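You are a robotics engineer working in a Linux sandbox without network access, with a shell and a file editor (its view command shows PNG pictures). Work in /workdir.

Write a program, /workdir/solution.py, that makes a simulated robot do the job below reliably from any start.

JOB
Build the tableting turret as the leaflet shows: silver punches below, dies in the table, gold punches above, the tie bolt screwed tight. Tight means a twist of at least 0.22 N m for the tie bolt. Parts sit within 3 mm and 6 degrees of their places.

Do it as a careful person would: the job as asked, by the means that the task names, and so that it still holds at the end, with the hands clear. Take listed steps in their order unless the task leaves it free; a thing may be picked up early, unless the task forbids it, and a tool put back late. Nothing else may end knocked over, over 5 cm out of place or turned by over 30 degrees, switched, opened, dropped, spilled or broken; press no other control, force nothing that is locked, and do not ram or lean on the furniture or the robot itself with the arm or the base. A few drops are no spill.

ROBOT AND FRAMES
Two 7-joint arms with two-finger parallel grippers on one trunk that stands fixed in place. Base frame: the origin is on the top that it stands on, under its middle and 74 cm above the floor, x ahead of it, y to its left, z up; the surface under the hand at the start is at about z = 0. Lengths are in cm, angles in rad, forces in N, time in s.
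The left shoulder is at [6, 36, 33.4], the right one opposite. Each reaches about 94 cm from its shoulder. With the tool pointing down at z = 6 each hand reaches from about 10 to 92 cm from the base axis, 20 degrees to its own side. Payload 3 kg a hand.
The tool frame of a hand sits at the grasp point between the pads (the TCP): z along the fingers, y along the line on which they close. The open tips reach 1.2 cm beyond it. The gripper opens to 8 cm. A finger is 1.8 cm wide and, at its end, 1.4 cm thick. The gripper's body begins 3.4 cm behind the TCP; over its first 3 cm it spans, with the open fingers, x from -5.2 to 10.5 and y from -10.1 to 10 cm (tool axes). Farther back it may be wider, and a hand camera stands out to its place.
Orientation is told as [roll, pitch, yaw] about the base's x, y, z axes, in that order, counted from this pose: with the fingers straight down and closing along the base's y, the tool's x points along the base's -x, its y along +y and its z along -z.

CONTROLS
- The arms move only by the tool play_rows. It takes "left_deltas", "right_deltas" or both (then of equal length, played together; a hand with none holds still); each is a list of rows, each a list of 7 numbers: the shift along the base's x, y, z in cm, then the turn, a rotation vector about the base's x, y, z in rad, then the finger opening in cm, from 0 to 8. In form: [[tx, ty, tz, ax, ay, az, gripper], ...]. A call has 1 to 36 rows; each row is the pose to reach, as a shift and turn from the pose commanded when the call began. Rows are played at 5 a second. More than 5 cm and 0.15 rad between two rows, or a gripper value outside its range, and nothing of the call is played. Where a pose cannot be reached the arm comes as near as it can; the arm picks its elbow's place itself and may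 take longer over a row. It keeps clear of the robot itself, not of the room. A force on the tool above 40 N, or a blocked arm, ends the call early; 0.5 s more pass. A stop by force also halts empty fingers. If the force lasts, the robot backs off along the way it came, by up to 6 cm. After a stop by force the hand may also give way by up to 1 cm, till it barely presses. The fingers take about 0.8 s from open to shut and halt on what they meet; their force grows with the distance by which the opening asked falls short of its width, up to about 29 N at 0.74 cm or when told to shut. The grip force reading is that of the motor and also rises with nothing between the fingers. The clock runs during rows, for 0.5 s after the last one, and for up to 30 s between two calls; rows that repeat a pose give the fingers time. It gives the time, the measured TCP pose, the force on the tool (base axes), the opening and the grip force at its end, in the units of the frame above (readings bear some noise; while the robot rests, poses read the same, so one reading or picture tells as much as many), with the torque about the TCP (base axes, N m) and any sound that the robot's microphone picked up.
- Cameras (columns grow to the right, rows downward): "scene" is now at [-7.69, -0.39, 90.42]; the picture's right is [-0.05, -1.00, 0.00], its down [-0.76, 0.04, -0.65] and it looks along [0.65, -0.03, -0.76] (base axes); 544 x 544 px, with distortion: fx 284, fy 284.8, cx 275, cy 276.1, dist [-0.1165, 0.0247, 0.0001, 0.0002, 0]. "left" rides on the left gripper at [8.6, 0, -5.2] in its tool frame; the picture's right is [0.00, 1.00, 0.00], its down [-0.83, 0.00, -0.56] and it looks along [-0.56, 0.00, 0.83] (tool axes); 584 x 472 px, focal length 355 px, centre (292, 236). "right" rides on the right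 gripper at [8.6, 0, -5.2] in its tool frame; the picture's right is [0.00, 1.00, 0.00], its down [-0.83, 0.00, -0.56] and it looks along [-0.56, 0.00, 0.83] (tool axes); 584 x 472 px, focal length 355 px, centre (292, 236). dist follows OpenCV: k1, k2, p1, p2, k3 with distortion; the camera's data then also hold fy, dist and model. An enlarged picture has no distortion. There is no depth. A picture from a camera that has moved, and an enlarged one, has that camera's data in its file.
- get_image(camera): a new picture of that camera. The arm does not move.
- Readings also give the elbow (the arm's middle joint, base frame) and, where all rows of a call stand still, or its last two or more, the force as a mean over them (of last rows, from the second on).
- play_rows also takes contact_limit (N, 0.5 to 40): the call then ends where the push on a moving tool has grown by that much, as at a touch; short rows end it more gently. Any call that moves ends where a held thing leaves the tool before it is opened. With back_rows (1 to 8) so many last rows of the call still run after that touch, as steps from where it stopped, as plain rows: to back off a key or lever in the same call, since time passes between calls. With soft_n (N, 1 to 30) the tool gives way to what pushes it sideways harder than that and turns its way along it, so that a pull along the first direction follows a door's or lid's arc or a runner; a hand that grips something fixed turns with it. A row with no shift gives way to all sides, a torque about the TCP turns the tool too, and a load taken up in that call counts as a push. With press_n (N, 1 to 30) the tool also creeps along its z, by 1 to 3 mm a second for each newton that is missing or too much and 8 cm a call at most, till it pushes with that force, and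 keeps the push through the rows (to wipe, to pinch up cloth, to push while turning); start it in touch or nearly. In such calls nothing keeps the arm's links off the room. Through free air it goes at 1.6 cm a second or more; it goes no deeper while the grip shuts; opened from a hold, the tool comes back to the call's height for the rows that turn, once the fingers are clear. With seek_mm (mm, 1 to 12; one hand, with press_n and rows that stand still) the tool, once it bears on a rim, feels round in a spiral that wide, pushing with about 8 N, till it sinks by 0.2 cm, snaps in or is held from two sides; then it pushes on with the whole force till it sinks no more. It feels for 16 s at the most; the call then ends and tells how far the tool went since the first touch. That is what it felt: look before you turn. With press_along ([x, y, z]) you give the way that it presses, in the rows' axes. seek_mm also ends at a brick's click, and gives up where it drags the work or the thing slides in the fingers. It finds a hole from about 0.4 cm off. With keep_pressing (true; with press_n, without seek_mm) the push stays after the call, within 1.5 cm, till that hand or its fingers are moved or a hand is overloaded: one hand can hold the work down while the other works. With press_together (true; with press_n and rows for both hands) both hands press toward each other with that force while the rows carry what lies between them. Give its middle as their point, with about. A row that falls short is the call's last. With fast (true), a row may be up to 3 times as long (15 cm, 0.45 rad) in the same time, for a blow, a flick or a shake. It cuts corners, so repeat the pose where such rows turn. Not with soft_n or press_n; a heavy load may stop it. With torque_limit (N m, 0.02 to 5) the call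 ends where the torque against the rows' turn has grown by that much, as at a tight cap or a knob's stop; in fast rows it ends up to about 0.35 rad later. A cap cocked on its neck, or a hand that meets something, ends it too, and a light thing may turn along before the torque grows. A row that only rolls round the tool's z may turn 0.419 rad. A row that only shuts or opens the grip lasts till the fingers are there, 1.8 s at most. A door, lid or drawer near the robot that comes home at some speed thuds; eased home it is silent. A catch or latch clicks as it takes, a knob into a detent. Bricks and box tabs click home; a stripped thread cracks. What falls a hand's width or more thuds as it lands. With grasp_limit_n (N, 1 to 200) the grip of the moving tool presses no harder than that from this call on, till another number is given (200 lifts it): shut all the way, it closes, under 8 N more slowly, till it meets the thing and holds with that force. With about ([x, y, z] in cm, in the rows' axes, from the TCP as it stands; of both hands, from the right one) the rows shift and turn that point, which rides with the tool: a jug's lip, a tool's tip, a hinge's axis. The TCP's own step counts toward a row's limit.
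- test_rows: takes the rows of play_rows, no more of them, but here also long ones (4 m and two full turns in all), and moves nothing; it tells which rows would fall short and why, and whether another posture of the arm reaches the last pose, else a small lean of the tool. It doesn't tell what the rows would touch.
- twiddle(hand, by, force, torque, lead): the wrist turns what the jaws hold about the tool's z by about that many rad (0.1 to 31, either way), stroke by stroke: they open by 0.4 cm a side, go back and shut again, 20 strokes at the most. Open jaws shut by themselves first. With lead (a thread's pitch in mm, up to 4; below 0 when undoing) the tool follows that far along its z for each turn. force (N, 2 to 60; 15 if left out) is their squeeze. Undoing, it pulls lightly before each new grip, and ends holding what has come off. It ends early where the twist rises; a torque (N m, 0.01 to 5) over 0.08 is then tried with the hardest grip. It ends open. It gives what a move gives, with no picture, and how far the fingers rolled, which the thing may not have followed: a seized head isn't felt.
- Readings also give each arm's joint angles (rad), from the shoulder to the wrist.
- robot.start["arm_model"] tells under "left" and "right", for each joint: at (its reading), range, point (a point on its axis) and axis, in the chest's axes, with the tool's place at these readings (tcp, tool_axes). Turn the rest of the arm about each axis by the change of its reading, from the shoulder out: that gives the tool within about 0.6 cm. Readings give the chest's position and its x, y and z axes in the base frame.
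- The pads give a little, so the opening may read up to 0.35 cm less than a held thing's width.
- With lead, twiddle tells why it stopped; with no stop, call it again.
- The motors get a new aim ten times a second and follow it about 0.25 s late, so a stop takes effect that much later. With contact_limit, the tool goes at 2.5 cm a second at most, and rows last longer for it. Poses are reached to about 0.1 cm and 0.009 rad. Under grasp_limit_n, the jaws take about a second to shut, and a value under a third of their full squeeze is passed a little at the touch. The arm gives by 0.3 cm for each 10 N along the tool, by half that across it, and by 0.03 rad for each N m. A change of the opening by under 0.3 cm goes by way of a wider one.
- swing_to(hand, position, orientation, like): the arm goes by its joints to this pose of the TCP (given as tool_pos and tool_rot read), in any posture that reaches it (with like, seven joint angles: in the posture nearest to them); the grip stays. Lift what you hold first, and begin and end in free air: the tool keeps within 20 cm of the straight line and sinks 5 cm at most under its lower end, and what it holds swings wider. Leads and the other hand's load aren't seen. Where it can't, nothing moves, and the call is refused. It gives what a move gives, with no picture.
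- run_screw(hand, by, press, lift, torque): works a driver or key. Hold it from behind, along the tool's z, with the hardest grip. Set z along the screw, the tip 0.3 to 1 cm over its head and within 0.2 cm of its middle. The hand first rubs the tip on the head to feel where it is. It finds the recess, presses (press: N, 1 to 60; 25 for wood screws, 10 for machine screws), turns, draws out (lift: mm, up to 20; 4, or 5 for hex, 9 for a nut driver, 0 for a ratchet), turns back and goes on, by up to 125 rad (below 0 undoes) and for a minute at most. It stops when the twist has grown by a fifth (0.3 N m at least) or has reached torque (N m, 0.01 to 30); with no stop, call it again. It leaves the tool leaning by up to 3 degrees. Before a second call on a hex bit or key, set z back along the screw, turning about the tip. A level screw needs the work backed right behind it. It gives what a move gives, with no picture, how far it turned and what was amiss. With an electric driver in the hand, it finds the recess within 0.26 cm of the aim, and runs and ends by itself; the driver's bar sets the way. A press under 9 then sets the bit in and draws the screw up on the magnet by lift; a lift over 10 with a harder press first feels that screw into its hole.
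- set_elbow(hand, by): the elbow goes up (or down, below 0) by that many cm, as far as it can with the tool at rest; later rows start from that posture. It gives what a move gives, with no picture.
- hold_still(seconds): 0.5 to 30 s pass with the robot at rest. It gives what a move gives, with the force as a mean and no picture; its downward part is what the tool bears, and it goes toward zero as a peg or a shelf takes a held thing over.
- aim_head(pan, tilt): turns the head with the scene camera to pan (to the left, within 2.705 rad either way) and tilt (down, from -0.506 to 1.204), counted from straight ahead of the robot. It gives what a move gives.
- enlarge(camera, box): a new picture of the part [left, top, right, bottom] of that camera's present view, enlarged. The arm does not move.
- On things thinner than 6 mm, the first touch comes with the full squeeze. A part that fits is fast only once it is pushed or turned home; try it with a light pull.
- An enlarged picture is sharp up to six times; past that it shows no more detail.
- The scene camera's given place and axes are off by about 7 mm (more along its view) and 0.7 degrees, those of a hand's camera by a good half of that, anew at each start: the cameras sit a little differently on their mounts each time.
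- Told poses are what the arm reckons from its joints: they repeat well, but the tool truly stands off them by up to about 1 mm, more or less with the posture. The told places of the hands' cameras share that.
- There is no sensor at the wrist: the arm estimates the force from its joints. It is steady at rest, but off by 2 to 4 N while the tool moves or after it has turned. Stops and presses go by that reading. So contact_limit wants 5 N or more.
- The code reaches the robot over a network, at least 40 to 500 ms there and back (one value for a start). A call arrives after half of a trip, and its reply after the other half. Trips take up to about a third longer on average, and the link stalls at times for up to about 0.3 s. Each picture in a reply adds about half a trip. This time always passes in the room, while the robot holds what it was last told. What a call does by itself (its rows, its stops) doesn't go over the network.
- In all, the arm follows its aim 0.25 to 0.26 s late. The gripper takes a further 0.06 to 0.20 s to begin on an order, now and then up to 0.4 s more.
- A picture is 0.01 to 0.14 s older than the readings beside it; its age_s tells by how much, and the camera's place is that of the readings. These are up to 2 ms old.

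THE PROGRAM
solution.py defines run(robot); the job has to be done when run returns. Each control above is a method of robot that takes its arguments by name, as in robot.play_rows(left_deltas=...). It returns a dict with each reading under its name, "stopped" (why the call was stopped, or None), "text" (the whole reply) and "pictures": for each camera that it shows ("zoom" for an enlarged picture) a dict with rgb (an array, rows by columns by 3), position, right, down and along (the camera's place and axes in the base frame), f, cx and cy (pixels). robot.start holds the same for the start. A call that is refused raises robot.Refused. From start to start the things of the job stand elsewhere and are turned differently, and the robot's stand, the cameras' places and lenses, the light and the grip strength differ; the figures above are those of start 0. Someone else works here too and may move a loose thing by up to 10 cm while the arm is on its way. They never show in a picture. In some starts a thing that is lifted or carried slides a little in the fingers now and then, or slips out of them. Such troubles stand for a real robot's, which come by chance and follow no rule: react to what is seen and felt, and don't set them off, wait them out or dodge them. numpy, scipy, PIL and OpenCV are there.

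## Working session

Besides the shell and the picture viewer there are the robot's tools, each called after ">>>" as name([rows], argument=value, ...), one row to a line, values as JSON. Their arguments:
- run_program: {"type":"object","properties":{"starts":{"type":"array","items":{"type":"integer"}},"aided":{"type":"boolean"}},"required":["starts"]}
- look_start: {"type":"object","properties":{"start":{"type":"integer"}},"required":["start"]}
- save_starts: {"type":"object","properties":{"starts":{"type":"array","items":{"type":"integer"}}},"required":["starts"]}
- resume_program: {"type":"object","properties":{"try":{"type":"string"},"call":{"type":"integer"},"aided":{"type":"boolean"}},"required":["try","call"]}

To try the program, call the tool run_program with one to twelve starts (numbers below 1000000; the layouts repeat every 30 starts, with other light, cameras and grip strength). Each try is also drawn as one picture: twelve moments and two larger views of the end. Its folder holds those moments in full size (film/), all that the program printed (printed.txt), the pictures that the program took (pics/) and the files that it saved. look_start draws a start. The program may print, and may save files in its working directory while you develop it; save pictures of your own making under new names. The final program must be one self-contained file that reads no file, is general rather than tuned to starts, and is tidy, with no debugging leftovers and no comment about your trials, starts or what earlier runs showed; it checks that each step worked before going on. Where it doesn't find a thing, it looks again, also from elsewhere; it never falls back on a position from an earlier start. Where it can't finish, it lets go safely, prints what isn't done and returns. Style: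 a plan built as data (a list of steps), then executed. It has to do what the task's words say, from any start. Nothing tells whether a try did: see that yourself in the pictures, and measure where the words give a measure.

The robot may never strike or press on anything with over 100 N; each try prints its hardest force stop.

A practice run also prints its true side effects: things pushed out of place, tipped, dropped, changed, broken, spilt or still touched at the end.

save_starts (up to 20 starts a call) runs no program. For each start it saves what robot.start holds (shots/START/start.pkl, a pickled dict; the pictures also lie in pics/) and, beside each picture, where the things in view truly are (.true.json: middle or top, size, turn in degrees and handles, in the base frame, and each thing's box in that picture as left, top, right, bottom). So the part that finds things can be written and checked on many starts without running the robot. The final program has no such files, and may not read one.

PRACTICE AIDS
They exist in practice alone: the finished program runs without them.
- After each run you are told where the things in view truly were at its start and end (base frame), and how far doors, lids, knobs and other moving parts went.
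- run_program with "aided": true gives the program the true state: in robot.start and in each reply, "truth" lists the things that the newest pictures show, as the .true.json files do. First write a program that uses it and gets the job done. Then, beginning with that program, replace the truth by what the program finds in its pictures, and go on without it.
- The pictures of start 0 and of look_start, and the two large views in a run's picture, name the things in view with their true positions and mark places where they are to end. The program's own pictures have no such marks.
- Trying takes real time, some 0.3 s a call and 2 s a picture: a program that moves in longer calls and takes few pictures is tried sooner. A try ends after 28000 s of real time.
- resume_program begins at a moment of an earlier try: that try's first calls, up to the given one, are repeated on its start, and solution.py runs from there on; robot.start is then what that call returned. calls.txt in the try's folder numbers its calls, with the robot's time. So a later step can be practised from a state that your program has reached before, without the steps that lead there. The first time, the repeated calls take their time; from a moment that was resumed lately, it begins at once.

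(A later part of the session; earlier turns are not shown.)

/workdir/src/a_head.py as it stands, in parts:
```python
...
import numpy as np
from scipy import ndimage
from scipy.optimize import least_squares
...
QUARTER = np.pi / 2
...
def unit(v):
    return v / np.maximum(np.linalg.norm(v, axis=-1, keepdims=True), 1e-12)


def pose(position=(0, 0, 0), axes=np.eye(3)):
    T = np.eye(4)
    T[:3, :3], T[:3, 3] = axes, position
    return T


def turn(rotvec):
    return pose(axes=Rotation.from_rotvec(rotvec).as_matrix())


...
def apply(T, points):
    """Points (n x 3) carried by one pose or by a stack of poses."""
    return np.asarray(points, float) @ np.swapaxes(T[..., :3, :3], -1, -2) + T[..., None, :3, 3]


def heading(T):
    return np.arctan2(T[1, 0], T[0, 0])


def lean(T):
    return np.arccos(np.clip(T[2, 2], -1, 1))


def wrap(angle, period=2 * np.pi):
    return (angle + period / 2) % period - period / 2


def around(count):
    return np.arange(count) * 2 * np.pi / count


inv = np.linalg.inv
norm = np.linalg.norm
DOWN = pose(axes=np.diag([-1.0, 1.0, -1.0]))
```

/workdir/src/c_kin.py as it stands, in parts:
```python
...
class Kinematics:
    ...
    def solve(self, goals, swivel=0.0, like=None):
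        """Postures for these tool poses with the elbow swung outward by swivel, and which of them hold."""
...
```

View /workdir/my/m.png

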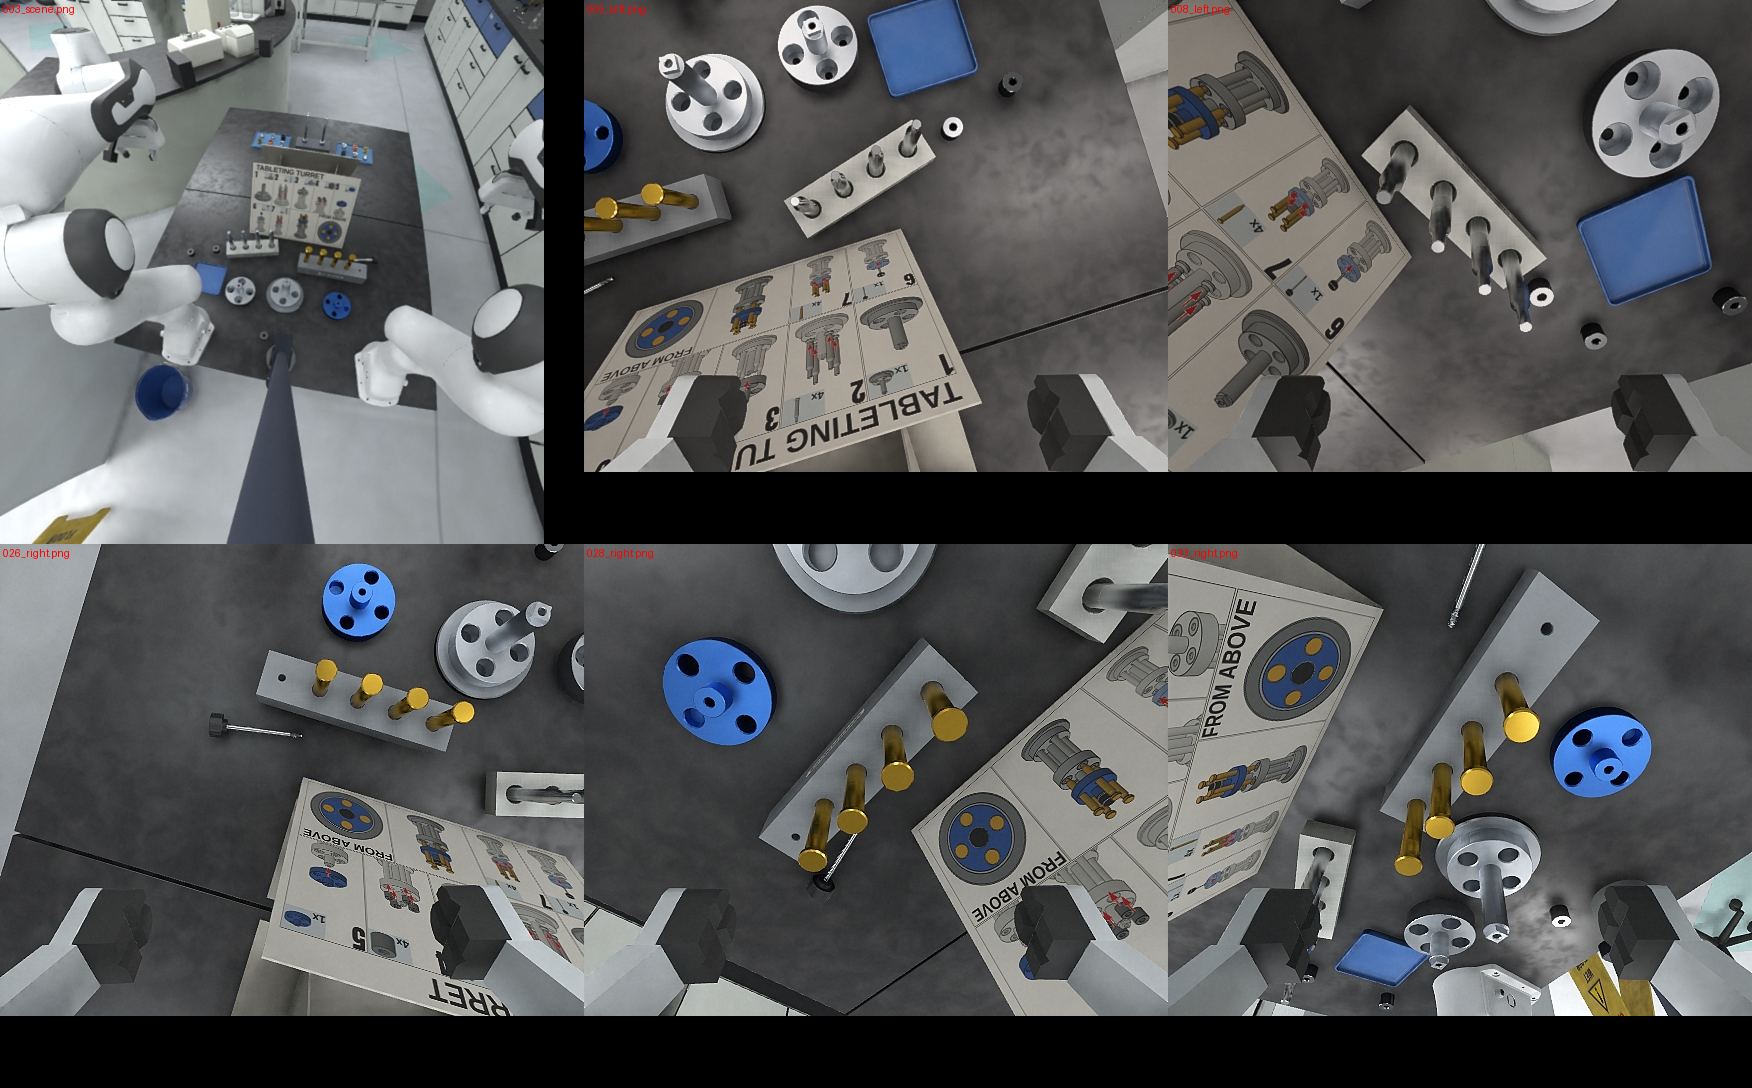

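```bash
cd /workdir; cat > src/b_things.py <<'E'
# ---------------------------------------------------------------- the things of the job

PITCH_RADIUS = 3.8          # the four stations stand on this circle
RACK_PITCH = 5.5
PUNCH_LENGTH = 13.34
STATIONS = [PITCH_RADIUS * np.array([np.cos(a), np.sin(a), 0]) for a in around(4)]


@dataclass(eq=False)
class Kind:
    """The shape of a thing, and the edges by which it is found."""
    name: str
    face: float                 # height of the face that shows best from above
    period: float = 0.0         # turn about z after which it looks the same; 0 if it is round
    stack: tuple = ()           # round sections: radius, bottom, top
    boxes: tuple = ()           # square sections: pose, half sizes
    rings: tuple = ()           # round edges: x, y, z, radius
    corners: tuple = ()         # a closed run of straight edges
    sides: tuple = ()           # round sections whose outline shows
    hue: str = "grey"
    grid: float = 0.14          # cell size for searching

    def __post_init__(self):
        points, ways = [], []
        for x, y, z, radius in self.rings:
            a = around(int(20 + 10 * radius))
            points.append(np.c_[x + radius * np.cos(a), y + radius * np.sin(a), z + 0 * a])
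            ways.append(np.c_[-np.sin(a), np.cos(a), 0 * a])
        for a, b in zip(self.corners, np.roll(self.corners, -1, axis=0)):
            points.append(np.linspace(a, b, int(norm(b - a) * 2.5))[1:-1])
            ways.append(unit(b - a) + 0 * points[-1])
        self.points, self.ways = np.vstack(points), np.vstack(ways)
        self.height = self.stack[-1][2] if self.stack else self.face


def stations(z, radius):
    return tuple((x, y, z, radius) for x, y, _ in STATIONS)


def block(name, length, width, height, **more):
    half = np.array([length, width, height]) / 2
    corners = [(x * half[0], y * half[1], height) for x, y in ((1, 1), (-1, 1), (-1, -1), (1, -1))]
    return Kind(name, height, boxes=((pose(half[2] * Z), half),), corners=corners, grid=0.3, **more)


BASE = Kind("turret base", 3.6, QUARTER, grid=0.2,
            stack=((7.5, 0, 1.2), (5.8, 1.2, 3.6), (1.5, 3.6, 12.44), (1.2, 12.44, 13.14)),
            rings=((0, 0, 1.2, 7.37), (0, 0, 3.6, 5.75), (0, 0, 12.44, 1.5), (0, 0, 13.14, 0.54))
            + stations(3.6, 1.42))
TABLE = Kind("die table", 3.0, QUARTER, grid=0.2,
             stack=((5.8, 0, 3.0), (1.5, 3.0, 7.0), (1.2, 7.0, 7.7)),
             rings=((0, 0, 3.0, 5.75), (0, 0, 7.0, 1.46), (0, 0, 7.65, 0.49)) + stations(3.0, 1.6))
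GUIDE = Kind("punch guide", 2.2, QUARTER, hue="blue", grid=0.2,
             stack=((5.4, 0, 2.2), (1.5, 2.2, 4.4)),
             rings=((0, 0, 2.2, 5.36), (0, 0, 4.4, 1.46), (0, 0, 4.35, 0.48)) + stations(2.15, 1.05))
LOWER = Kind("lower punch", PUNCH_LENGTH,
             stack=((1.27, 0, 0.7), (0.95, 0.7, 10.7), (0.5, 10.7, PUNCH_LENGTH)),
             rings=((0, 0, PUNCH_LENGTH - 0.03, 0.47),),
             sides=((0.95, 1.5, 10.0), (0.5, 11.3, 13.2)))
UPPER = Kind("upper punch", PUNCH_LENGTH, hue="gold",
             stack=((0.5, 0, 2.6), (0.95, 2.6, 12.6), (1.27, 12.6, PUNCH_LENGTH)),
             rings=((0, 0, PUNCH_LENGTH - 0.08, 1.2),),
             sides=((0.95, 3.4, 11.9), (0.5, 0.2, 2.0)))
DIE = Kind("ring die", 2.22, grid=0.12,
           stack=((1.51, 0, 2.22),), rings=((0, 0, 2.22, 1.46), (0, 0, 2.22, 0.57)), sides=((1.51, 0.2, 2.0),))
BOLT = Kind("tie bolt", 13.7,
            stack=((0.4, 0, 11.3), (1.0, 11.3, 11.9), (1.8, 11.9, 13.7)),
            rings=((0, 0, 13.7, 1.72), (0, 0, 11.9, 1.72)), sides=((0.4, 0.2, 11.2), (1.75, 12.0, 13.6)))
LOWER_SLOTS = (np.arange(4) - 1.5) * RACK_PITCH
UPPER_SLOTS = (np.arange(4) - 2) * RACK_PITCH
LOWER_RACK = block("lower punch block", 22.0, 6.4, 3.2, period=np.pi,
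                   rings=tuple((x, 0, 3.2, 1.42) for x in LOWER_SLOTS))
UPPER_RACK = block("upper punch block", 27.5, 6.4, 5.4, period=2 * np.pi,
                   rings=tuple((x, 0, 5.4, 1.08) for x in UPPER_SLOTS) + ((2 * RACK_PITCH, 0, 5.4, 0.52),))
TRAY = block("tray", 14.0, 13.0, 1.0, period=np.pi, hue="blue")
LEAFLET = Kind("leaflet", 0.0, 2 * np.pi, grid=0.5,
               corners=((-21, 0, 0), (21, 0, 0), (21, 15, 26.4), (-21, 15, 26.4)),
               boxes=((pose((0, 9.24, 12.21)) @ turn(1.054 * X), np.array([21, 15.2, 2])),))


@dataclass(eq=False)
class Thing:
    kind: Kind
    pose: np.ndarray
    support: float = 0.0        # how well the last picture bore it out, up to 1

    @property
    def middle(self):
        return apply(self.pose, [self.kind.height / 2 * Z])[0]

    @property
    def upright(self):
        return lean(self.pose) < 0.25

    def edges(self, eye):
        """Points on the edges and outline that may show from the eye, and the edges' directions."""
        points, ways = [self.kind.points], [self.kind.ways]
        to_eye = apply(inv(self.pose), [eye])[0] * [1, 1, 0]
        for radius, bottom, top in self.kind.sides:
            share = radius / max(norm(to_eye), 1e-6)
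            if share < 0.5:
                heights = np.linspace(bottom, top, int(4 + 4 * (top - bottom)))[:, None] * Z
                for side in np.array([-1, 1]) * np.sqrt(1 - share ** 2):
                    points.append(heights + radius * (share * unit(to_eye) + side * np.cross(Z, unit(to_eye))))
                    ways.append(Z + 0 * heights)
        return apply(self.pose, np.vstack(points)), np.vstack(ways) @ self.pose[:3, :3].T

    def hides(self, points, eye, grow):
        """Which points lie behind this thing, grown by so much, as seen from the eye."""
        back = inv(self.pose)
        hidden = np.zeros(len(points), bool)
        start = apply(back, points)
        way = apply(back, [eye]) - start + 1e-9
        a, b = (way[:, :2] ** 2).sum(1), (start[:, :2] * way[:, :2]).sum(1)
        for radius, bottom, top in self.kind.stack:
            root = np.sqrt(np.maximum(0, b * b - a * ((start[:, :2] ** 2).sum(1) - (radius + grow) ** 2)))
            ends = (np.array([[bottom - grow], [top + grow]]) - start[:, 2]) / way[:, 2]
            hidden |= np.maximum((-b - root) / a, ends.min(0)).clip(0) < np.minimum((-b + root) / a, ends.max(0))
        for place, half in self.kind.boxes:
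            start = apply(inv(place) @ back, points)
            way = apply(inv(place) @ back, [eye]) - start + 1e-9
            ends = (np.array([-half - grow, half + grow])[:, None] - start) / way
            hidden |= ends.min(0).max(1).clip(0) < ends.max(0).min(1).clip(None, 1)
        return hidden

    def distance(self, points):
        """Signed distance of points from the thing's surface."""
        local = apply(inv(self.pose), points)
        away = np.hypot(local[..., 0], local[..., 1])
        outs = [np.stack([away - r, np.abs(local[..., 2] - (a + b) / 2) - (b - a) / 2], -1)
                for r, a, b in self.kind.stack]
        outs += [np.abs(apply(inv(place), local)) - half for place, half in self.kind.boxes]
        return np.min([norm(out.clip(0), axis=-1) + out.max(-1).clip(None, 0) for out in outs], axis=0)


def lying(kind):
    """The pose in which a rod or a die rests on its side, its middle over the origin."""
    rims = np.array([(radius, z) for radius, bottom, top in kind.stack for z in (bottom, top)])
    slopes = np.linspace(-0.2, 0.2, 401)[:, None]
    heights = (rims[:, 0] * np.cos(slopes) - (rims[:, 1] - kind.height / 2) * np.sin(slopes)).max(1)
    return pose(heights.min() * Z) @ turn((QUARTER - slopes[heights.argmin(), 0]) * Y) @ pose(-kind.height / 2 * Z)


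E
cat > src/d_vision.py <<'E'
# ---------------------------------------------------------------- seeing

# How far a fit may move a thing: x, y, z and the turns about them.
ON_TABLE = np.array([3, 3, 1e-4, 1e-5, 1e-5, 0.3])
MOUNT_ERROR = np.array([0.4, 0.4, 0.4, 0.007, 0.007, 0.007, 0.005])     # shift, turn, focal length
EDGE_STRENGTH = 5.0         # grey levels a pixel, summed over the colours, from which an edge counts


class Lens:
    """A hand camera: its place on the tool as told, and how it truly differs from that."""

    def __init__(self, told, tool):
        self.told_mount = inv(tool) @ camera_pose(told)
        self.f, self.centre = told["f"], np.array([told["cx"], told["cy"]])
        self.size = np.array(told["rgb"].shape[1::-1])
        self.error = np.zeros(7)

    @property
    def offset(self):
        return pose(self.error[:3]) @ turn(self.error[3:6])

    @property
    def mount(self):
        return self.told_mount @ self.offset


def camera_pose(told):
    axes = np.array([told["right"], told["down"], told["along"]]).T
    return pose(told["position"], Rotation.from_matrix(axes).as_matrix())


class Picture:
    """A hand camera's picture, with its gradients and the part of it that the fingers leave free."""

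    def __init__(self, told, lens, opening):
        self.lens, self.told_pose = lens, camera_pose(told)
        self.told_f, self.centre = told["f"], np.array([told["cx"], told["cy"]]) - 0.5
        self.rgb = cv2.GaussianBlur(np.asarray(told["rgb"], np.float32), (0, 0), 0.7)
        self.gx, self.gy = gradients(self.rgb)
        self.free = np.zeros(self.rgb.shape[:2], np.uint8)
        self.free[3:-3, 3:-3] = 1
        tool = self.told_pose @ inv(lens.told_mount)
        pad = [(x, y, z) for x in (-1.05, 1.05) for y in (-0.12, 1.55) for z in (-1.15, 1.35)]
        shank = [(x, y + out, z) for x in (-1.25, 1.25) for y in (0.7, 1.7) for out, z in ((0, -1), (1.3, -3.4))]
        for side in (-1, 1):
            for piece in (pad, shank):
                corners = self.project(apply(tool, (np.array(piece) + opening / 2 * Y) * [1, side, 1]))
                cv2.fillConvexPoly(self.free, cv2.convexHull(corners.astype(np.int32)), 0)

    @property
    def pose(self):
        return self.told_pose @ self.lens.offset

    @property
    def eye(self):
        return self.pose[:3, 3]

    @property
    def matrix(self):
        f = self.told_f * (1 + self.lens.error[6])
        return np.array([[f, 0, self.centre[0]], [0, f, self.centre[1]], [0, 0, 1]]) @ inv(self.pose)[:3]

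    def project(self, points):
        matrix = self.matrix
        image = points @ matrix[:, :3].T + matrix[:, 3]
        return np.where(image[..., 2:] > 0.5, image[..., :2] / np.maximum(image[..., 2:], 0.5), -1e4)

    def sample(self, image, points):
        pixels = self.project(points).astype(np.float32)
        values = cv2.remap(image, pixels.reshape(len(points), -1, 2), None, cv2.INTER_LINEAR)
        return values.reshape(points.shape[:-1] + image.shape[2:])

    def edge_strength(self, points, ways):
        """How strongly the picture shows edges that run these ways at these points."""
        along = unit(self.project(points + 0.01 * ways) - self.project(points))
        gx, gy = self.sample(self.gx, points), self.sample(self.gy, points)
        across = gx * along[..., 1:] - gy * along[..., :1]
        return np.sqrt((3 * across ** 2 - 2 * (gx ** 2 + gy ** 2)).sum(-1).clip(0))

    def hue(self, points):
        """The colour that most of these points show."""
        red, green, blue = self.sample(self.rgb, points).T + 8
        if np.mean(blue > 1.55 * red) > 0.55:
            return "blue"
        return "gold" if np.mean((red > 1.45 * blue) & (green > 1.25 * blue)) > 0.3 else "grey"

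    def from_above(self, z, corner, cells, grid):
        """Edge directions, as doubled angles, on a grid that lies level at height z; and where it was seen."""
        to_world = np.array([[grid, 0, corner[0]], [0, grid, corner[1]], [0, 0, z], [0, 0, 1]])
        warp = self.matrix @ to_world
        flags = cv2.INTER_LINEAR | cv2.WARP_INVERSE_MAP
        blur = 0.45 * grid * self.told_f / max(self.eye[2] - z, 5)
        flat = cv2.warpPerspective(cv2.GaussianBlur(self.rgb, (0, 0), blur), warp, cells, flags=flags)
        seen = cv2.erode(cv2.warpPerspective(self.free, warp, cells, flags=flags), np.ones((3, 3), np.uint8))
        seen &= warp[2, 0] * np.arange(cells[0]) + warp[2, 1] * np.arange(cells[1])[:, None] + warp[2, 2] > 0
        gx, gy = gradients(flat)
        doubled = ((gx + 1j * gy) ** 2).sum(-1)
        return seen * doubled / ((gx ** 2 + gy ** 2).sum(-1) + (2 * EDGE_STRENGTH) ** 2), seen


def gradients(rgb):
    return cv2.Scharr(rgb, -1, 1, 0) / 32, cv2.Scharr(rgb, -1, 0, 1) / 32


def visible_edges(picture, thing, others):
    """The thing's edge points that the picture should show, their directions, and their share of all."""
    eye = picture.eye
    points, ways = thing.edges(eye)
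    facing = ~thing.hides(points, eye, -0.15)
    keep = facing & (picture.sample(picture.free, points) > 0)
    for other in others:
        if other is not thing and keep.any():
            keep &= ~other.hides(points + 0.4 * unit(eye - points), eye, 0.05)
    return points[keep], ways[keep], keep.sum() / max(facing.sum(), 1)


def support(picture, thing, others=()):
    """How well the picture bears out the thing's edges, and what share of them it can show."""
    points, ways, share = visible_edges(picture, thing, others)
    if len(points) < 8:
        return 0.0, 0.0
    across = unit(np.cross(points - picture.eye, ways))
    near = points[:, None] + np.linspace(-0.06, 0.06, 5)[:, None] * across[:, None]
    strength = picture.edge_strength(near, ways[:, None]).max(1)
    return float(np.mean(strength ** 3 / (strength ** 3 + EDGE_STRENGTH ** 3))), share


def edge_offsets(picture, thing, others, reach):
    """Edge points, the directions across them, how far that way the picture has each edge, and weights."""
    points, ways, _ = visible_edges(picture, thing, others)
    if len(points) < 8:
        return None
    pixel = norm(points - picture.eye, axis=1).mean() / picture.told_f
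    reach = max(reach, 1.5 * pixel)
    steps = np.linspace(-reach, reach, int(np.clip(4 * reach / pixel, 9, 80)))
    across = unit(np.cross(points - picture.eye, ways))
    strength = picture.edge_strength(points[:, None] + steps[:, None] * across[:, None], ways[:, None])
    strength = ndimage.gaussian_filter1d(strength, 0.8, axis=1)
    before, here, after = strength[:, :-2], strength[:, 1:-1], strength[:, 2:]
    merit = np.sqrt(here) * (here > before) * (here >= after) * np.exp(-(steps[1:-1] / reach) ** 2)
    best = np.arange(len(points)), merit.argmax(1)
    between = (after[best] - before[best]) / (4 * here[best] - 2 * before[best] - 2 * after[best] + 1e-6)
    offsets = steps[1:-1][best[1]] + between.clip(-1, 1) * (steps[1] - steps[0])
    return points, across, offsets, (merit[best] > 0) * here[best] ** 2 / (here[best] ** 2 + 2 * EDGE_STRENGTH ** 2)


def adjust(things, pictures, others=(), reach=0.5, freedom=ON_TABLE, lenses=()):
    """Moves the things, and corrects the given lenses, till the edges lie where the pictures show them."""
    first = 6 * len(things)
    spread = np.concatenate([freedom] * len(things) + [MOUNT_ERROR] * len(lenses))
    gone = np.concatenate([np.zeros(first)] + [lens.error for lens in lenses])
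    for width in np.geomspace(reach, 0.1, 6):
        rows, offsets, weights = [], [], []
        for picture in pictures:
            for i, thing in enumerate(things):
                found = edge_offsets(picture, thing, others, width)
                if found is None:
                    continue
                points, across, offset, weight = found
                row = np.zeros((len(points), len(gone)))
                row[:, 6 * i:6 * i + 6] = np.c_[across, np.cross(points - thing.middle, across)]
                if picture.lens in lenses:
                    ray, way = apply(inv(picture.pose), points), across @ picture.pose[:3, :3]
                    k = first + 7 * lenses.index(picture.lens)
                    row[:, k:k + 7] = np.c_[-way, np.cross(way, ray), (way * ray)[:, :2].sum(1)]
                rows.append(row), offsets.append(offset), weights.append(weight)
        if not rows:
            return
        rows, offsets, weights = np.vstack(rows), np.concatenate(offsets), np.concatenate(weights)
        step = np.zeros(len(gone))
        for scale in (1.0, 0.6, 0.4, 0.4):
            trust = weights / (1 + ((offsets - rows @ step) / (scale * width)) ** 2) / 0.15 ** 2
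            step = np.linalg.solve((rows.T * trust) @ rows + np.diag(spread ** -2),
                                   rows.T @ (trust * offsets) - gone / spread ** 2)
        gone += step
        for thing, move in zip(things, step[:first].reshape(-1, 6)):
            thing.pose = pose(thing.middle + move[:3]) @ turn(move[3:]) @ pose(-thing.middle) @ thing.pose
        for lens, error in zip(lenses, gone[first:].reshape(-1, 7)):
            lens.error = error.copy()


def candidates(kind, rest, pictures, area, count):
    """Poses at which the main edges of a thing that rests so match the pictures best."""
    model = Thing(kind, rest)
    points, ways = model.edges(1e3 * Z + 1e-3 * X)
    keep = ~model.hides(points, 1e3 * Z, -0.15) & (np.abs(ways[:, 2]) < 0.8)
    if model.upright:
        keep &= np.abs(points[:, 2] - rest[2, 3] - kind.face) < 0.1
    z, period = points[keep, 2].mean(), kind.period if model.upright else 2 * np.pi
    spots, marks = points[keep] @ [1, 1j, 0], -(unit(ways[keep, :2]) @ [1, 1j]) ** 2
    if kind is LEAFLET:         # its foot is a line that ends, unlike a seam in the bench
        spots, marks = np.r_[spots, spots / 3 + 22 * np.sign(spots.real)], np.r_[marks, -marks / 2]
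    corner, cells = area[0], tuple(cv2.getOptimalDFTSize(int(n)) for n in (area[1] - area[0]) / kind.grid)
    fields, seen = zip(*(picture.from_above(z, corner, cells, kind.grid) for picture in pictures))
    spectrum = fft.fft2((sum(fields) / np.maximum(sum(seen), 1)).astype(np.complex64))
    best, angles = np.zeros(spectrum.shape, np.float32), np.zeros(spectrum.shape, np.float32)
    for angle in np.arange(0, period + 1e-3, 2.2 * kind.grid / np.abs(spots).max()):
        cell = np.round(spots * np.exp(1j * angle) / kind.grid)
        kernel = np.zeros_like(spectrum)
        np.add.at(kernel, (cell.imag.astype(int), cell.real.astype(int)), marks * np.exp(2j * angle) / keep.sum())
        score = fft.ifft2(spectrum * fft.fft2(kernel).conj()).real
        angles[score > best] = angle
        best = np.maximum(best, score)
    peaks = np.argwhere((best == ndimage.maximum_filter(best, 11)) & (best > 0.12))
    peaks = sorted(peaks, key=lambda peak: -best[tuple(peak)])[:count]
    return [pose((*(corner + peak[::-1] * kind.grid), 0)) @ turn(angles[tuple(peak)] * Z) @ rest for peak in peaks]


def skin(picture, thing, others):
    """Points on the thing that tell its colour."""
    points = visible_edges(picture, thing, others)[0]
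    local = apply(inv(thing.pose), points)
    return apply(thing.pose, np.r_[local * [0.85, 0.85, 1], local * [0.45, 0.45, 1]])


def search(kind, rest, pictures, area, others=(), count=8):
    """Things of this kind that the pictures show within the area, the surest first."""
    found = []
    poses = candidates(kind, rest, pictures, area, count)
    if kind in (LEAFLET, UPPER_RACK):
        poses += [T @ turn(np.pi * Z) for T in poses]
    for T in poses:
        thing = Thing(kind, T)
        adjust([thing], pictures, others, reach=3 * kind.grid * (2 if kind is LEAFLET else 1))
        scores, shares = np.array([support(picture, thing, others) for picture in pictures]).T
        clearest = pictures[shares.argmax()]
        if shares.sum() > 0.5 and clearest.hue(skin(clearest, thing, others)) == kind.hue:
            thing.support = scores @ shares / shares.sum() * min(1, shares.sum() + 0.25)
            found.append(thing)
    return sorted(found, key=lambda thing: -thing.support)


E
sed -i 's/^from scipy import ndimage/from scipy import fft, ndimage/; /least_squares/d' src/a_head.py
cat > my/load.py <<'E'
import glob,pickle,time,sys
exec(''.join(open(f).read() for f in sorted(glob.glob('/workdir/src/*.py'))))
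def draw(pic,things,others=(),col=(255,0,0),im=None,s=1):
    if im is None: im=cv2.resize(pic.rgb.clip(0,255).astype(np.uint8),None,fx=s,fy=s,interpolation=cv2.INTER_CUBIC)
    for t in things:
        for u,v in pic.project(visible_edges(pic,t,others)[0]): cv2.circle(im,(int(((u+.5)*s-.5)*8),int(((v+.5)*s-.5)*8)),4,col,-1,cv2.LINE_AA,3)
    return im
def sheet(ims,cols=3,out='/workdir/my/m.png'):
    h=max(i.shape[0] for i in ims);w=max(i.shape[1] for i in ims);M=np.zeros((h*((len(ims)+cols-1)//cols),w*cols,3),np.uint8)
    for k,i in enumerate(ims): M[h*(k//cols):h*(k//cols)+i.shape[0],w*(k%cols):w*(k%cols)+i.shape[1]]=i
    cv2.imwrite(out,M[...,::-1])
S0=pickle.load(open('/workdir/shots/1/start.pkl','rb'))
def toolof(st,h): return pose(st[h+'_tool_pos'],Rotation.from_euler('xyz',st[h+'_tool_rot']).as_matrix())@DOWN
def mklens(): return {h:Lens(S0['pictures'][h],toolof(S0,h)) for h in('left','right')}
KN={k.name:k for k in (BASE,TABLE,GUIDE,LOWER,UPPER,DIE,BOLT)}
E
cat > my/t3.py <<'E'
exec(open('/workdir/my/load.py').read())
AREA=np.array([[-5,-62],[108,62.]])
ims=[]
for run in sys.argv[1:]:
    D=pickle.load(open(run+'/log.pkl','rb'));ln=mklens()
    P=[(e['tag'],Picture(e['pic'],ln[e['cam']],8)) for e in D['log'] if e['cam']!='scene']
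    mid=[p for t,p in P if t=='mid'];top=[p for t,p in P if t in('mid','zone')]
    print(run);W=[]
    for k in (LEAFLET,LOWER_RACK,UPPER_RACK,TRAY):
        t=time.time();f=search(k,np.eye(4),top,AREA,count=4);print(' ',k.name,round(time.time()-t,1),[(x.pose[:2,3].round(1).tolist(),round(np.degrees(heading(x.pose))),round(float(x.support),2)) for x in f[:4]]);W+=f[:1]
    for k in (BASE,TABLE,GUIDE,DIE,BOLT):
        tr=np.array([t['centre'] for t in D['truth'] if t['name']==k.name]);allf=[];t=time.time();out=[]
        for p in top:
            f=search(k,lying(k) if k is BOLT else np.eye(4),[p],AREA,W,count=20 if k in(DIE,BOLT) else 4);allf+=f
            out.append(' '.join('%.2f/%.1f'%(x.support,norm(tr-x.middle,axis=1).min()) for x in f[:6 if k is DIE else 3]))
        print(' ',k.name,round(time.time()-t,1),' | '.join(out))
        W+=sorted(allf,key=lambda x:-x.support)[:1 if k is not DIE else 0]
    ims+=[draw(p,W,W) for p in mid]
sheet(ims[:6])
E
python3 my/t3.py runs/007_start8 runs/007_start14 runs/008_start24
```

```text
runs/007_start8
  leaflet 0.4 [([60.9, 54.6], -180, 0.98), ([16.5, -3.0], 90, 0.74), ([60.9, 57.5], 0, 0.69), ([18.5, -4.0], -90, 0.68)]
  lower punch block 0.4 [([61.5, -27.3], 89, 0.66), ([61.5, -32.7], 89, 0.51), ([60.9, 16.8], 89, 0.46)]
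  upper punch block 0.8 [([61.9, -29.8], -89, 0.46), ([61.1, 19.3], 88, 0.43), ([62.1, -29.8], 89, 0.41), ([61.1, 19.3], -92, 0.4)]
  tray 0.3 [([74.4, -35.7], 90, 0.95)]
  turret base 1.4 1.00/0.5 0.47/2.0 0.45/2.4 | 0.90/0.2 0.29/5.7 0.25/5.6 | 0.95/0.3 0.64/19.0 0.47/1.5 | 0.98/0.4 0.57/19.6 0.27/5.5
  die table 1.6 0.43/44.8 | 0.18/22.8 0.12/15.9 | 0.93/0.3 0.38/18.3 0.37/5.3 | 0.97/0.4 0.35/5.5 0.29/5.0
  punch guide 1.7 0.96/0.7 0.48/2.2 0.34/5.7 | 0.97/0.1 |  | 
  ring die 2.0 0.94/0.4 0.68/31.8 0.59/29.9 0.55/28.8 0.31/39.1 | 0.94/0.3 0.92/0.4 0.66/39.7 0.58/1.3 0.32/39.0 | 1.00/0.4 1.00/0.3 0.79/41.8 0.71/0.3 0.71/30.6 0.70/31.5 | 0.97/0.3 0.91/0.5 0.91/0.4 0.89/0.4 0.41/11.8 0.38/7.2
  tie bolt 14.7 0.91/0.5 0.72/26.8 0.67/17.3 | 0.64/17.4 0.62/11.4 0.62/12.6 | 0.76/24.6 0.69/21.4 0.67/39.0 | 0.70/9.9 0.62/17.2 0.61/12.0
runs/007_start14
  leaflet 1.0 [([60.1, -54.3], 0, 0.83), ([48.0, -54.3], 0, 0.77), ([74.3, 2.6], -90, 0.62), ([72.6, 41.0], 90, 0.46)]
  lower punch block 0.9 [([39.0, 27.0], 86, 0.77), ([39.2, 32.5], 87, 0.6), ([39.7, 38.0], 85, 0.49), ([38.6, 21.5], 87, 0.46)]
  upper punch block 1.2 [([38.7, -11.0], 89, 0.48), ([68.9, 7.8], 90, 0.39), ([68.9, 4.6], -90, 0.39), ([68.9, 7.8], -90, 0.38)]
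  tray 0.8 [([25.2, 35.1], 91, 0.96)]
  turret base 2.2 0.99/0.4 0.72/19.0 0.41/3.5 | 0.97/0.5 0.59/18.9 0.29/5.1 | 0.99/1.6 0.23/6.5 0.23/25.8 | 0.96/0.7 0.40/1.8 0.30/3.9
  die table 2.5 0.96/0.4 0.37/5.7 | 0.98/0.4 0.34/5.0 0.31/5.4 | 0.21/41.8 | 0.12/24.0 0.10/19.2
  punch guide 2.3  |  | 0.96/1.4 0.34/6.6 | 0.98/0.7
  ring die 2.6 1.00/0.3 1.00/0.4 0.88/0.4 0.79/17.9 0.78/30.1 0.72/17.6 | 0.97/0.4 0.97/0.2 0.94/0.3 0.91/0.4 0.67/5.1 0.64/1.3 | 0.70/1.1 0.70/36.9 | 0.89/0.9 0.71/47.3 0.60/44.3 0.40/3.0
  tie bolt 13.6 0.74/98.9 0.70/21.6 0.66/52.4 | 0.73/35.5 0.70/40.2 0.63/50.5 | 0.82/1.3 0.65/53.0 0.63/28.1 | 0.73/1.2 0.69/27.2 0.66/27.9
runs/008_start24
  leaflet 0.5 [([48.9, -55.1], 0, 0.76), ([53.0, -55.1], 0, 0.68), ([80.0, 2.7], -91, 0.58), ([80.0, 10.7], 89, 0.44)]
  lower punch block 0.5 [([43.3, 19.8], 104, 0.64), ([76.9, 8.7], 90, 0.44), ([42.0, 25.6], 105, 0.43), ([76.9, 3.2], 90, 0.35)]
  upper punch block 1.1 [([43.2, 23.0], 105, 0.46), ([38.9, -14.4], -90, 0.46), ([43.2, 22.9], -75, 0.43), ([38.9, -14.4], 90, 0.43)]
  tray 0.3 [([26.1, 35.1], 91, 0.94)]
  turret base 1.3 0.97/0.9 0.74/17.4 0.50/2.7 | 0.96/1.0 0.58/16.9 0.27/4.4 | 0.99/0.5 0.45/2.0 0.40/2.5 | 0.97/0.1 0.29/5.5 0.27/5.4
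  die table 1.3 0.98/0.9 0.39/6.2 0.22/25.4 | 0.99/0.9 0.30/6.3 0.29/5.5 | 0.39/20.4 | 0.36/32.0
  punch guide 1.2  |  | 0.98/0.5 0.35/5.0 | 1.00/0.3
  ring die 1.4 0.83/0.9 0.75/42.3 0.74/43.0 0.57/43.0 0.57/58.4 0.57/52.5 | 0.97/0.8 0.96/0.9 0.87/17.0 0.61/19.7 0.36/28.5 | 0.70/51.2 0.69/52.1 0.68/50.4 0.32/45.6 | 0.97/0.3 0.66/35.6 0.61/35.3 0.60/33.2 0.57/27.6 0.55/28.3
  tie bolt 15.4 0.76/11.3 0.75/10.5 0.65/64.0 | 0.77/53.4 0.73/27.2 0.72/31.6 | 0.81/0.4 0.69/20.2 0.68/25.8 | 0.76/27.5 0.74/23.5 0.57/1.3
```

View /workdir/my/m.png

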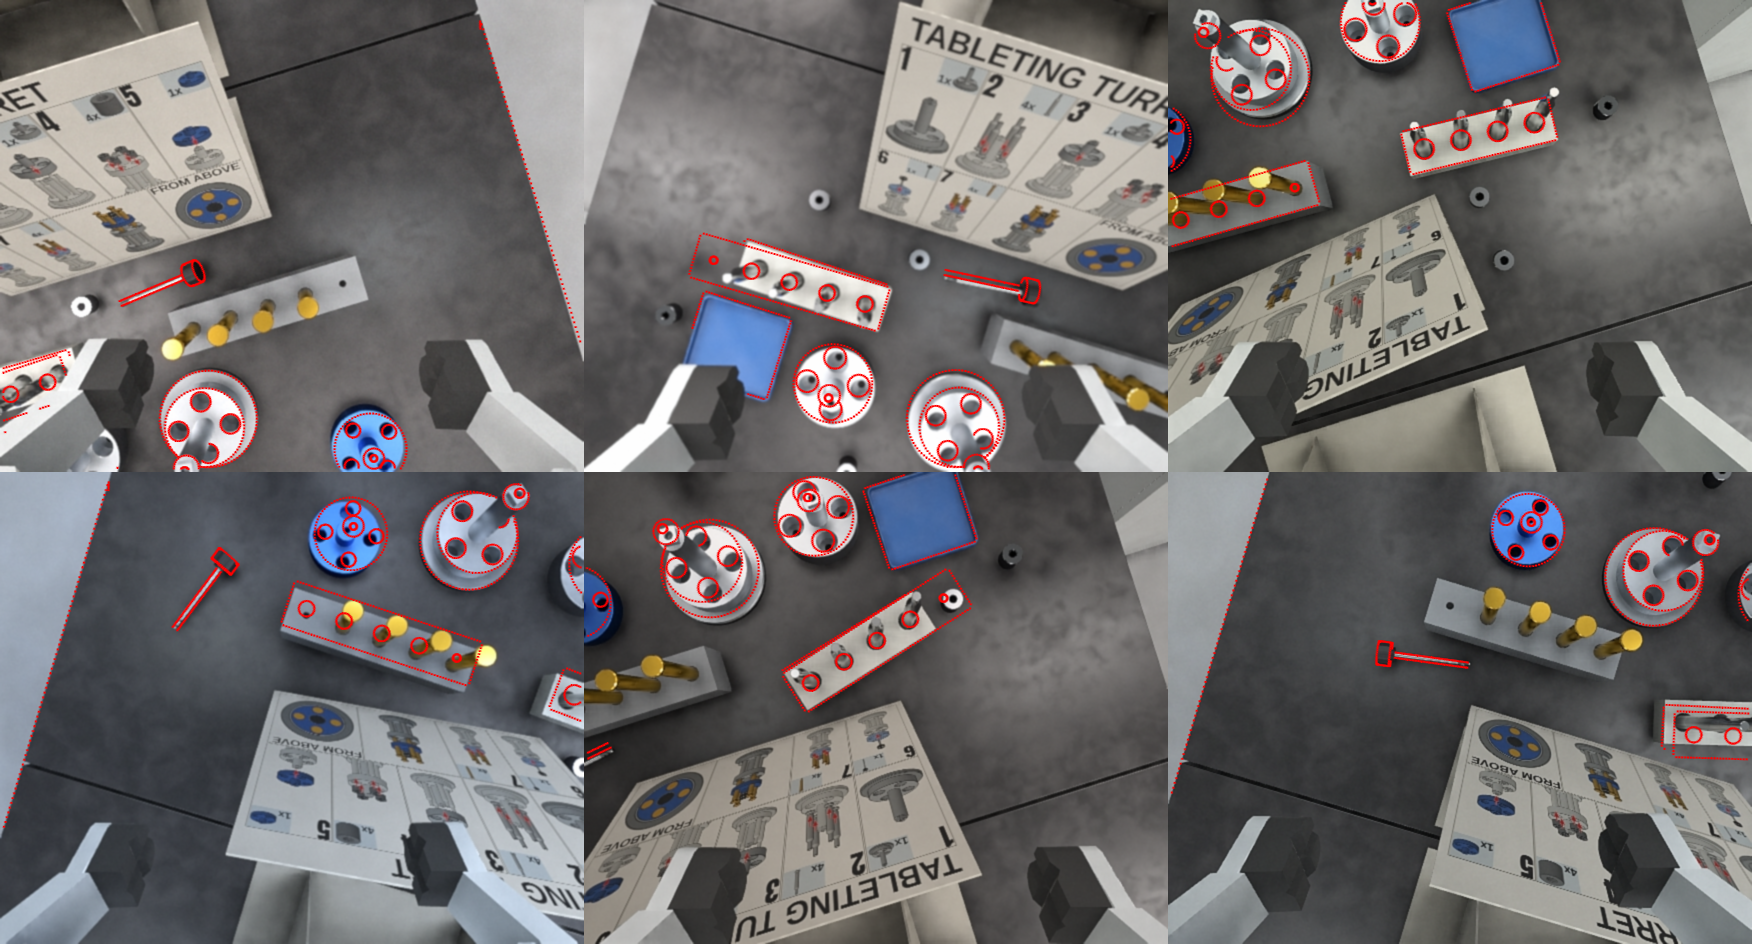

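```bash
cd /workdir; python3 - <<'E'
s=open('src/d_vision.py').read()
a=s.index('def edge_offsets');b=s.index('def candidates')
s=s[:a]+'''@dataclass
class Sighting:
    """Edge points of a thing, in its own frame, with the pixels at which a picture shows them."""
    picture: Picture
    thing: Thing
    points: np.ndarray
    ways: np.ndarray
    pixels: np.ndarray
    weights: np.ndarray


def sight(picture, thing, others, reach):
    """Looks across each visible edge of the thing for the edge in the picture. A list of one sighting, or none."""
    points, ways, _ = visible_edges(picture, thing, others)
    if len(points) < 8:
        return []
    pixel = norm(points - picture.eye, axis=1).mean() / picture.told_f
    reach = max(reach, 1.5 * pixel)
    steps = np.linspace(-reach, reach, int(np.clip(4 * reach / pixel, 9, 80)))
    across = unit(np.cross(points - picture.eye, ways))
    strength = picture.edge_strength(points[:, None] + steps[:, None] * across[:, None], ways[:, None])
    strength = ndimage.gaussian_filter1d(strength, 0.8, axis=1)
    before, here, after = strength[:, :-2], strength[:, 1:-1], strength[:, 2:]
    merit = np.sqrt(here) * (here > before) * (here >= after) * np.exp(-(steps[1:-1] / reach) ** 2)
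    best = np.arange(len(points)), merit.argmax(1)
    between = (after[best] - before[best]) / (4 * here[best] - 2 * before[best] - 2 * after[best] + 1e-6)
    offsets = steps[1:-1][best[1]] + between.clip(-1, 1) * (steps[1] - steps[0])
    weights = (merit[best] > 0) * here[best] ** 2 / (here[best] ** 2 + 2 * EDGE_STRENGTH ** 2)
    return [Sighting(picture, thing, apply(inv(thing.pose), points), ways @ thing.pose[:3, :3],
                     picture.project(points + offsets[:, None] * across), weights)]


def adjust(sightings, width, freedom, lenses=()):
    """Moves the sighted things, and corrects the given lenses, so that the edges meet their pixels."""
    things = list(dict.fromkeys(s.thing for s in sightings))
    first = 6 * len(things)
    spread = np.concatenate([freedom] * len(things) + [MOUNT_ERROR] * len(lenses))
    gone = np.concatenate([np.zeros(first)] + [lens.error for lens in lenses])
    rows, offsets = [], []
    for s in sightings:
        points, camera = apply(s.thing.pose, s.points), s.picture.pose
        across = unit(np.cross(points - s.picture.eye, s.ways @ s.thing.pose[:3, :3].T))
        seen, way = apply(inv(camera), points), across @ camera[:3, :3]
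        offsets.append((way * s.picture.rays(s.pixels)).sum(1) * seen[:, 2])
        row, k = np.zeros((len(points), len(gone))), 6 * things.index(s.thing)
        row[:, k:k + 6] = np.c_[across, np.cross(points - s.thing.middle, across)]
        if s.picture.lens in lenses:
            k = first + 7 * lenses.index(s.picture.lens)
            row[:, k:k + 7] = np.c_[-way, np.cross(way, seen), (way * seen)[:, :2].sum(1)]
        rows.append(row)
    rows, offsets, weights = np.vstack(rows), np.concatenate(offsets), np.concatenate([s.weights for s in sightings])
    step = np.zeros(len(gone))
    for scale in (1.0, 0.6, 0.4, 0.4):
        trust = weights / (1 + ((offsets - rows @ step) / (scale * width)) ** 2) / 0.15 ** 2
        step = np.linalg.solve((rows.T * trust) @ rows + np.diag(spread ** -2),
                               rows.T @ (trust * offsets) - gone / spread ** 2)
    for thing, move in zip(things, step[:first].reshape(-1, 6)):
        thing.pose = pose(thing.middle + move[:3]) @ turn(move[3:]) @ pose(-thing.middle) @ thing.pose
    for lens, change in zip(lenses, step[first:].reshape(-1, 7)):
        lens.error = lens.error + change


def fit(thing, pictures, others=(), reach=0.5, freedom=ON_TABLE):
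    """Moves the thing onto its edges in the pictures, and notes and returns how well they bear it out."""
    for width in np.geomspace(reach, 0.1, 5):
        sightings = [s for picture in pictures for s in sight(picture, thing, others, width)]
        if sightings:
            adjust(sightings, width, freedom)
    scores, shares = np.array([support(picture, thing, others) for picture in pictures]).T
    thing.support = scores @ shares / max(shares.sum(), 1e-6) * min(1, 2 * shares.max())
    return thing.support


'''+s[b:]
s=s.replace('''    @property
    def matrix(self):
        f = self.told_f * (1 + self.lens.error[6])
        return np.array([[f, 0, self.centre[0]], [0, f, self.centre[1]], [0, 0, 1]]) @ inv(self.pose)[:3]
''','''    @property
    def f(self):
        return self.told_f * (1 + self.lens.error[6])

    @property
    def matrix(self):
        return np.array([[self.f, 0, self.centre[0]], [0, self.f, self.centre[1]], [0, 0, 1]]) @ inv(self.pose)[:3]

    def rays(self, pixels):
        return np.c_[(pixels - self.centre) / self.f, np.ones(len(pixels))]
''')
a=s.index('        adjust([thing], pictures')
s=s[:a]+'''        if fit(thing, pictures, others, 3 * kind.grid * (2 if kind is LEAFLET else 1)) > 0.3:
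            clearest = max(pictures, key=lambda picture: visible_edges(picture, thing, others)[2])
            if clearest.hue(skin(clearest, thing, others)) == kind.hue:
                found.append(thing)
    return sorted(found, key=lambda thing: -thing.support)


'''
open('src/d_vision.py','w').write(s)
E
cat > my/t4.py <<'E'
exec(open('/workdir/my/load.py').read())
from scipy.optimize import minimize
def near(p,r): return np.array([p[:2]-r,p[:2]+r])
def calib(run):
    D=pickle.load(open(run+'/log.pkl','rb'));ln=mklens()
    P=[(e['tag'],Picture(e['pic'],ln[e['cam']],8)) for e in D['log'] if e['cam']!='scene']
    W=[Thing(KN[t['name']],pose([*t['centre'][:2],t['foot_top_z'][0]])@turn(np.radians(t['yaw'])*Z)) for t in D['truth'] if t['name'] in KN and t['name']!='tie bolt']
    T0=[t.pose.copy() for t in W];S=[]
    for tag,p in P:
        for t in W:
            if t.kind is LOWER or visible_edges(p,t,W)[2]<0.6: continue
            O=[o for o in W if o is not t]
            f=search(t.kind,pose(t.pose[2,3]*Z),[p],near(t.middle,t.kind.stack[0][0]+4),O,2)
            if f and f[0].support>0.8:
                g=f[0];a=heading(t.pose)-heading(g.pose);g.pose=g.pose@turn((a-(wrap(a,QUARTER) if t.kind.period else 0))*Z)
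                for s in sight(p,g,O,0.1): s.thing=t;S.append(s)
    for w in (3,1,.3,.2): adjust(S,w,ON_TABLE,list(ln.values()))
    return D,P,W,T0,S,ln
if __name__=='__main__':
  for run in sorted(glob.glob('runs/00[78]*')):
    D,P,W,T0,S,ln=calib(run)
    E=np.array([(t.pose-T)[:2,3] for t,T in zip(W,T0) if t.kind is not LOWER])
    print(run,len(S),[(l.error*[1,1,1,100,100,100,100]).round(2) for l in ln.values()],'bias',E.mean(0).round(3),'sd',E.std(0).round(3))
    pics=[p for t,p in P]
    for k,x0 in((LOWER,[22,6,3.2,1.4]),(UPPER,[27.5,6.2,5.4,1.08])):
        c=np.array([t['centre'] for t in D['truth'] if t['name']==k.name]);d=c[3]-c[0];c=c.mean(0) if k is LOWER else c[2]
        def mk(x): return Thing(block('r',*x[3:6],rings=tuple((s,0,x[5],x[6]) for s in (LOWER_SLOTS if k is LOWER else UPPER_SLOTS))),pose([x[0],x[1],0])@turn(x[2]*Z))
        x=np.r_[c[:2],np.arctan2(d[1],d[0]),x0]
        for rng in (0.5,0.25,0.1):
          for i in (4,5,3,0,1):
            v=np.linspace(-rng,rng,7);sc=[sum(np.prod(support(p,mk(x+a*np.eye(7)[i]),[])) for p in pics) for a in v];x[i]+=v[np.argmax(ndimage.gaussian_filter1d(sc,.5))]
        print('   ',k.name,(x[:2]-c[:2]).round(2),x[3:].round(2))
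E
time python3 my/t4.py
```

```text
runs/007_start14 74 [array([ 0.36,  0.26,  0.2 ,  0.72, -0.05,  0.14, -0.1 ]), array([ 0.46, -0.29, -0.96,  0.84, -0.24,  0.52, -0.33])] bias [-0.077 -0.024] sd [0.038 0.036]
    lower punch [0. 0.] [22.58  6.5   2.92  1.4 ]
    upper punch [-0.03 -0.03] [27.63  6.47  5.2   1.08]
runs/007_start8 67 [array([ 0.16,  0.18, -0.3 , -0.05, -0.05, -0.31, -0.09]), array([-0.2 , -0.59, -0.  , -0.64, -0.09, -0.04,  0.58])] bias [-0.041 -0.103] sd [0.028 0.057]
    lower punch [ 0.   -0.15] [22.42  6.82  3.03  1.4 ]
    upper punch [-0.07 -0.17] [27.72  6.53  5.25  1.08]
runs/008_start11 61 [array([ 0.15,  0.26,  0.26, -0.31, -0.32, -0.18, -0.41]), array([-0.01,  0.18,  0.42,  0.32,  0.17,  0.18, -0.09])] bias [0.088 0.03 ] sd [0.024 0.059]
    lower punch [ 0.05 -0.08] [22.5   6.47  3.    1.4 ]
    upper punch [0.13 0.17] [27.98  6.63  5.15  1.08]
runs/008_start19 73 [array([-0.  ,  0.41, -0.12, -0.14, -0.05,  0.03, -0.25]), array([-0.22, -0.16,  0.08,  0.65, -0.06, -0.53, -0.04])] bias [ 0.013 -0.059] sd [0.05  0.048]
    lower punch [ 0.   -0.08] [22.17  6.47  3.02  1.4 ]
    upper punch [-0.08  0.  ] [27.62  6.5   5.2   1.08]
runs/008_start24 71 [array([-0.32, -0.57,  0.29,  0.77,  0.15,  0.34, -0.13]), array([-0.11,  0.24,  0.18,  0.36,  1.1 ,  0.49,  0.27])] bias [-0.074  0.067] sd [0.025 0.056]
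    lower punch [-0.05  0.03] [22.15  6.6   2.97  1.4 ]
    upper punch [-0.12  0.05] [27.67  6.5   5.23  1.08]
runs/008_start3 58 [array([-0.32, -0.02, -0.35,  0.25, -0.27, -0.7 , -0.19]), array([-0.49, -0.19,  0.12,  0.43,  0.19, -0.7 ,  0.34])] bias [-0.374  0.663] sd [0.923 1.7  ]
    lower punch [0. 0.] [22.23  6.47  3.03  1.4 ]
    upper punch [-0.17  0.13] [27.82  6.48  5.33  1.08]
runs/008_start4 64 [array([-0.37, -0.38,  0.53, -0.72,  0.01,  0.18, -0.5 ]), array([ 0.21,  0.41,  0.05,  0.26, -0.16, -0.21, -0.4 ])] bias [0.045 0.302] sd [0.213 1.868]
    lower punch [0.03 0.  ] [22.37  6.77  3.03  1.4 ]
    upper punch [0.12 0.  ] [27.48  6.68  5.28  1.08]
runs/008_start9 64 [array([ 0.3 ,  0.29, -0.19,  0.21,  0.54,  0.56, -0.06]), array([ 0.01,  0.05, -0.31,  0.74, -0.15, -0.18,  0.09])] bias [-0.058  0.076] sd [0.025 0.068]
    lower punch [0.   0.08] [21.95  6.53  3.    1.4 ]
    upper punch [-0.08  0.17] [27.8   6.52  5.17  1.08]
real	1m5.285s
user	1m6.699s
sys	0m0.368s
```

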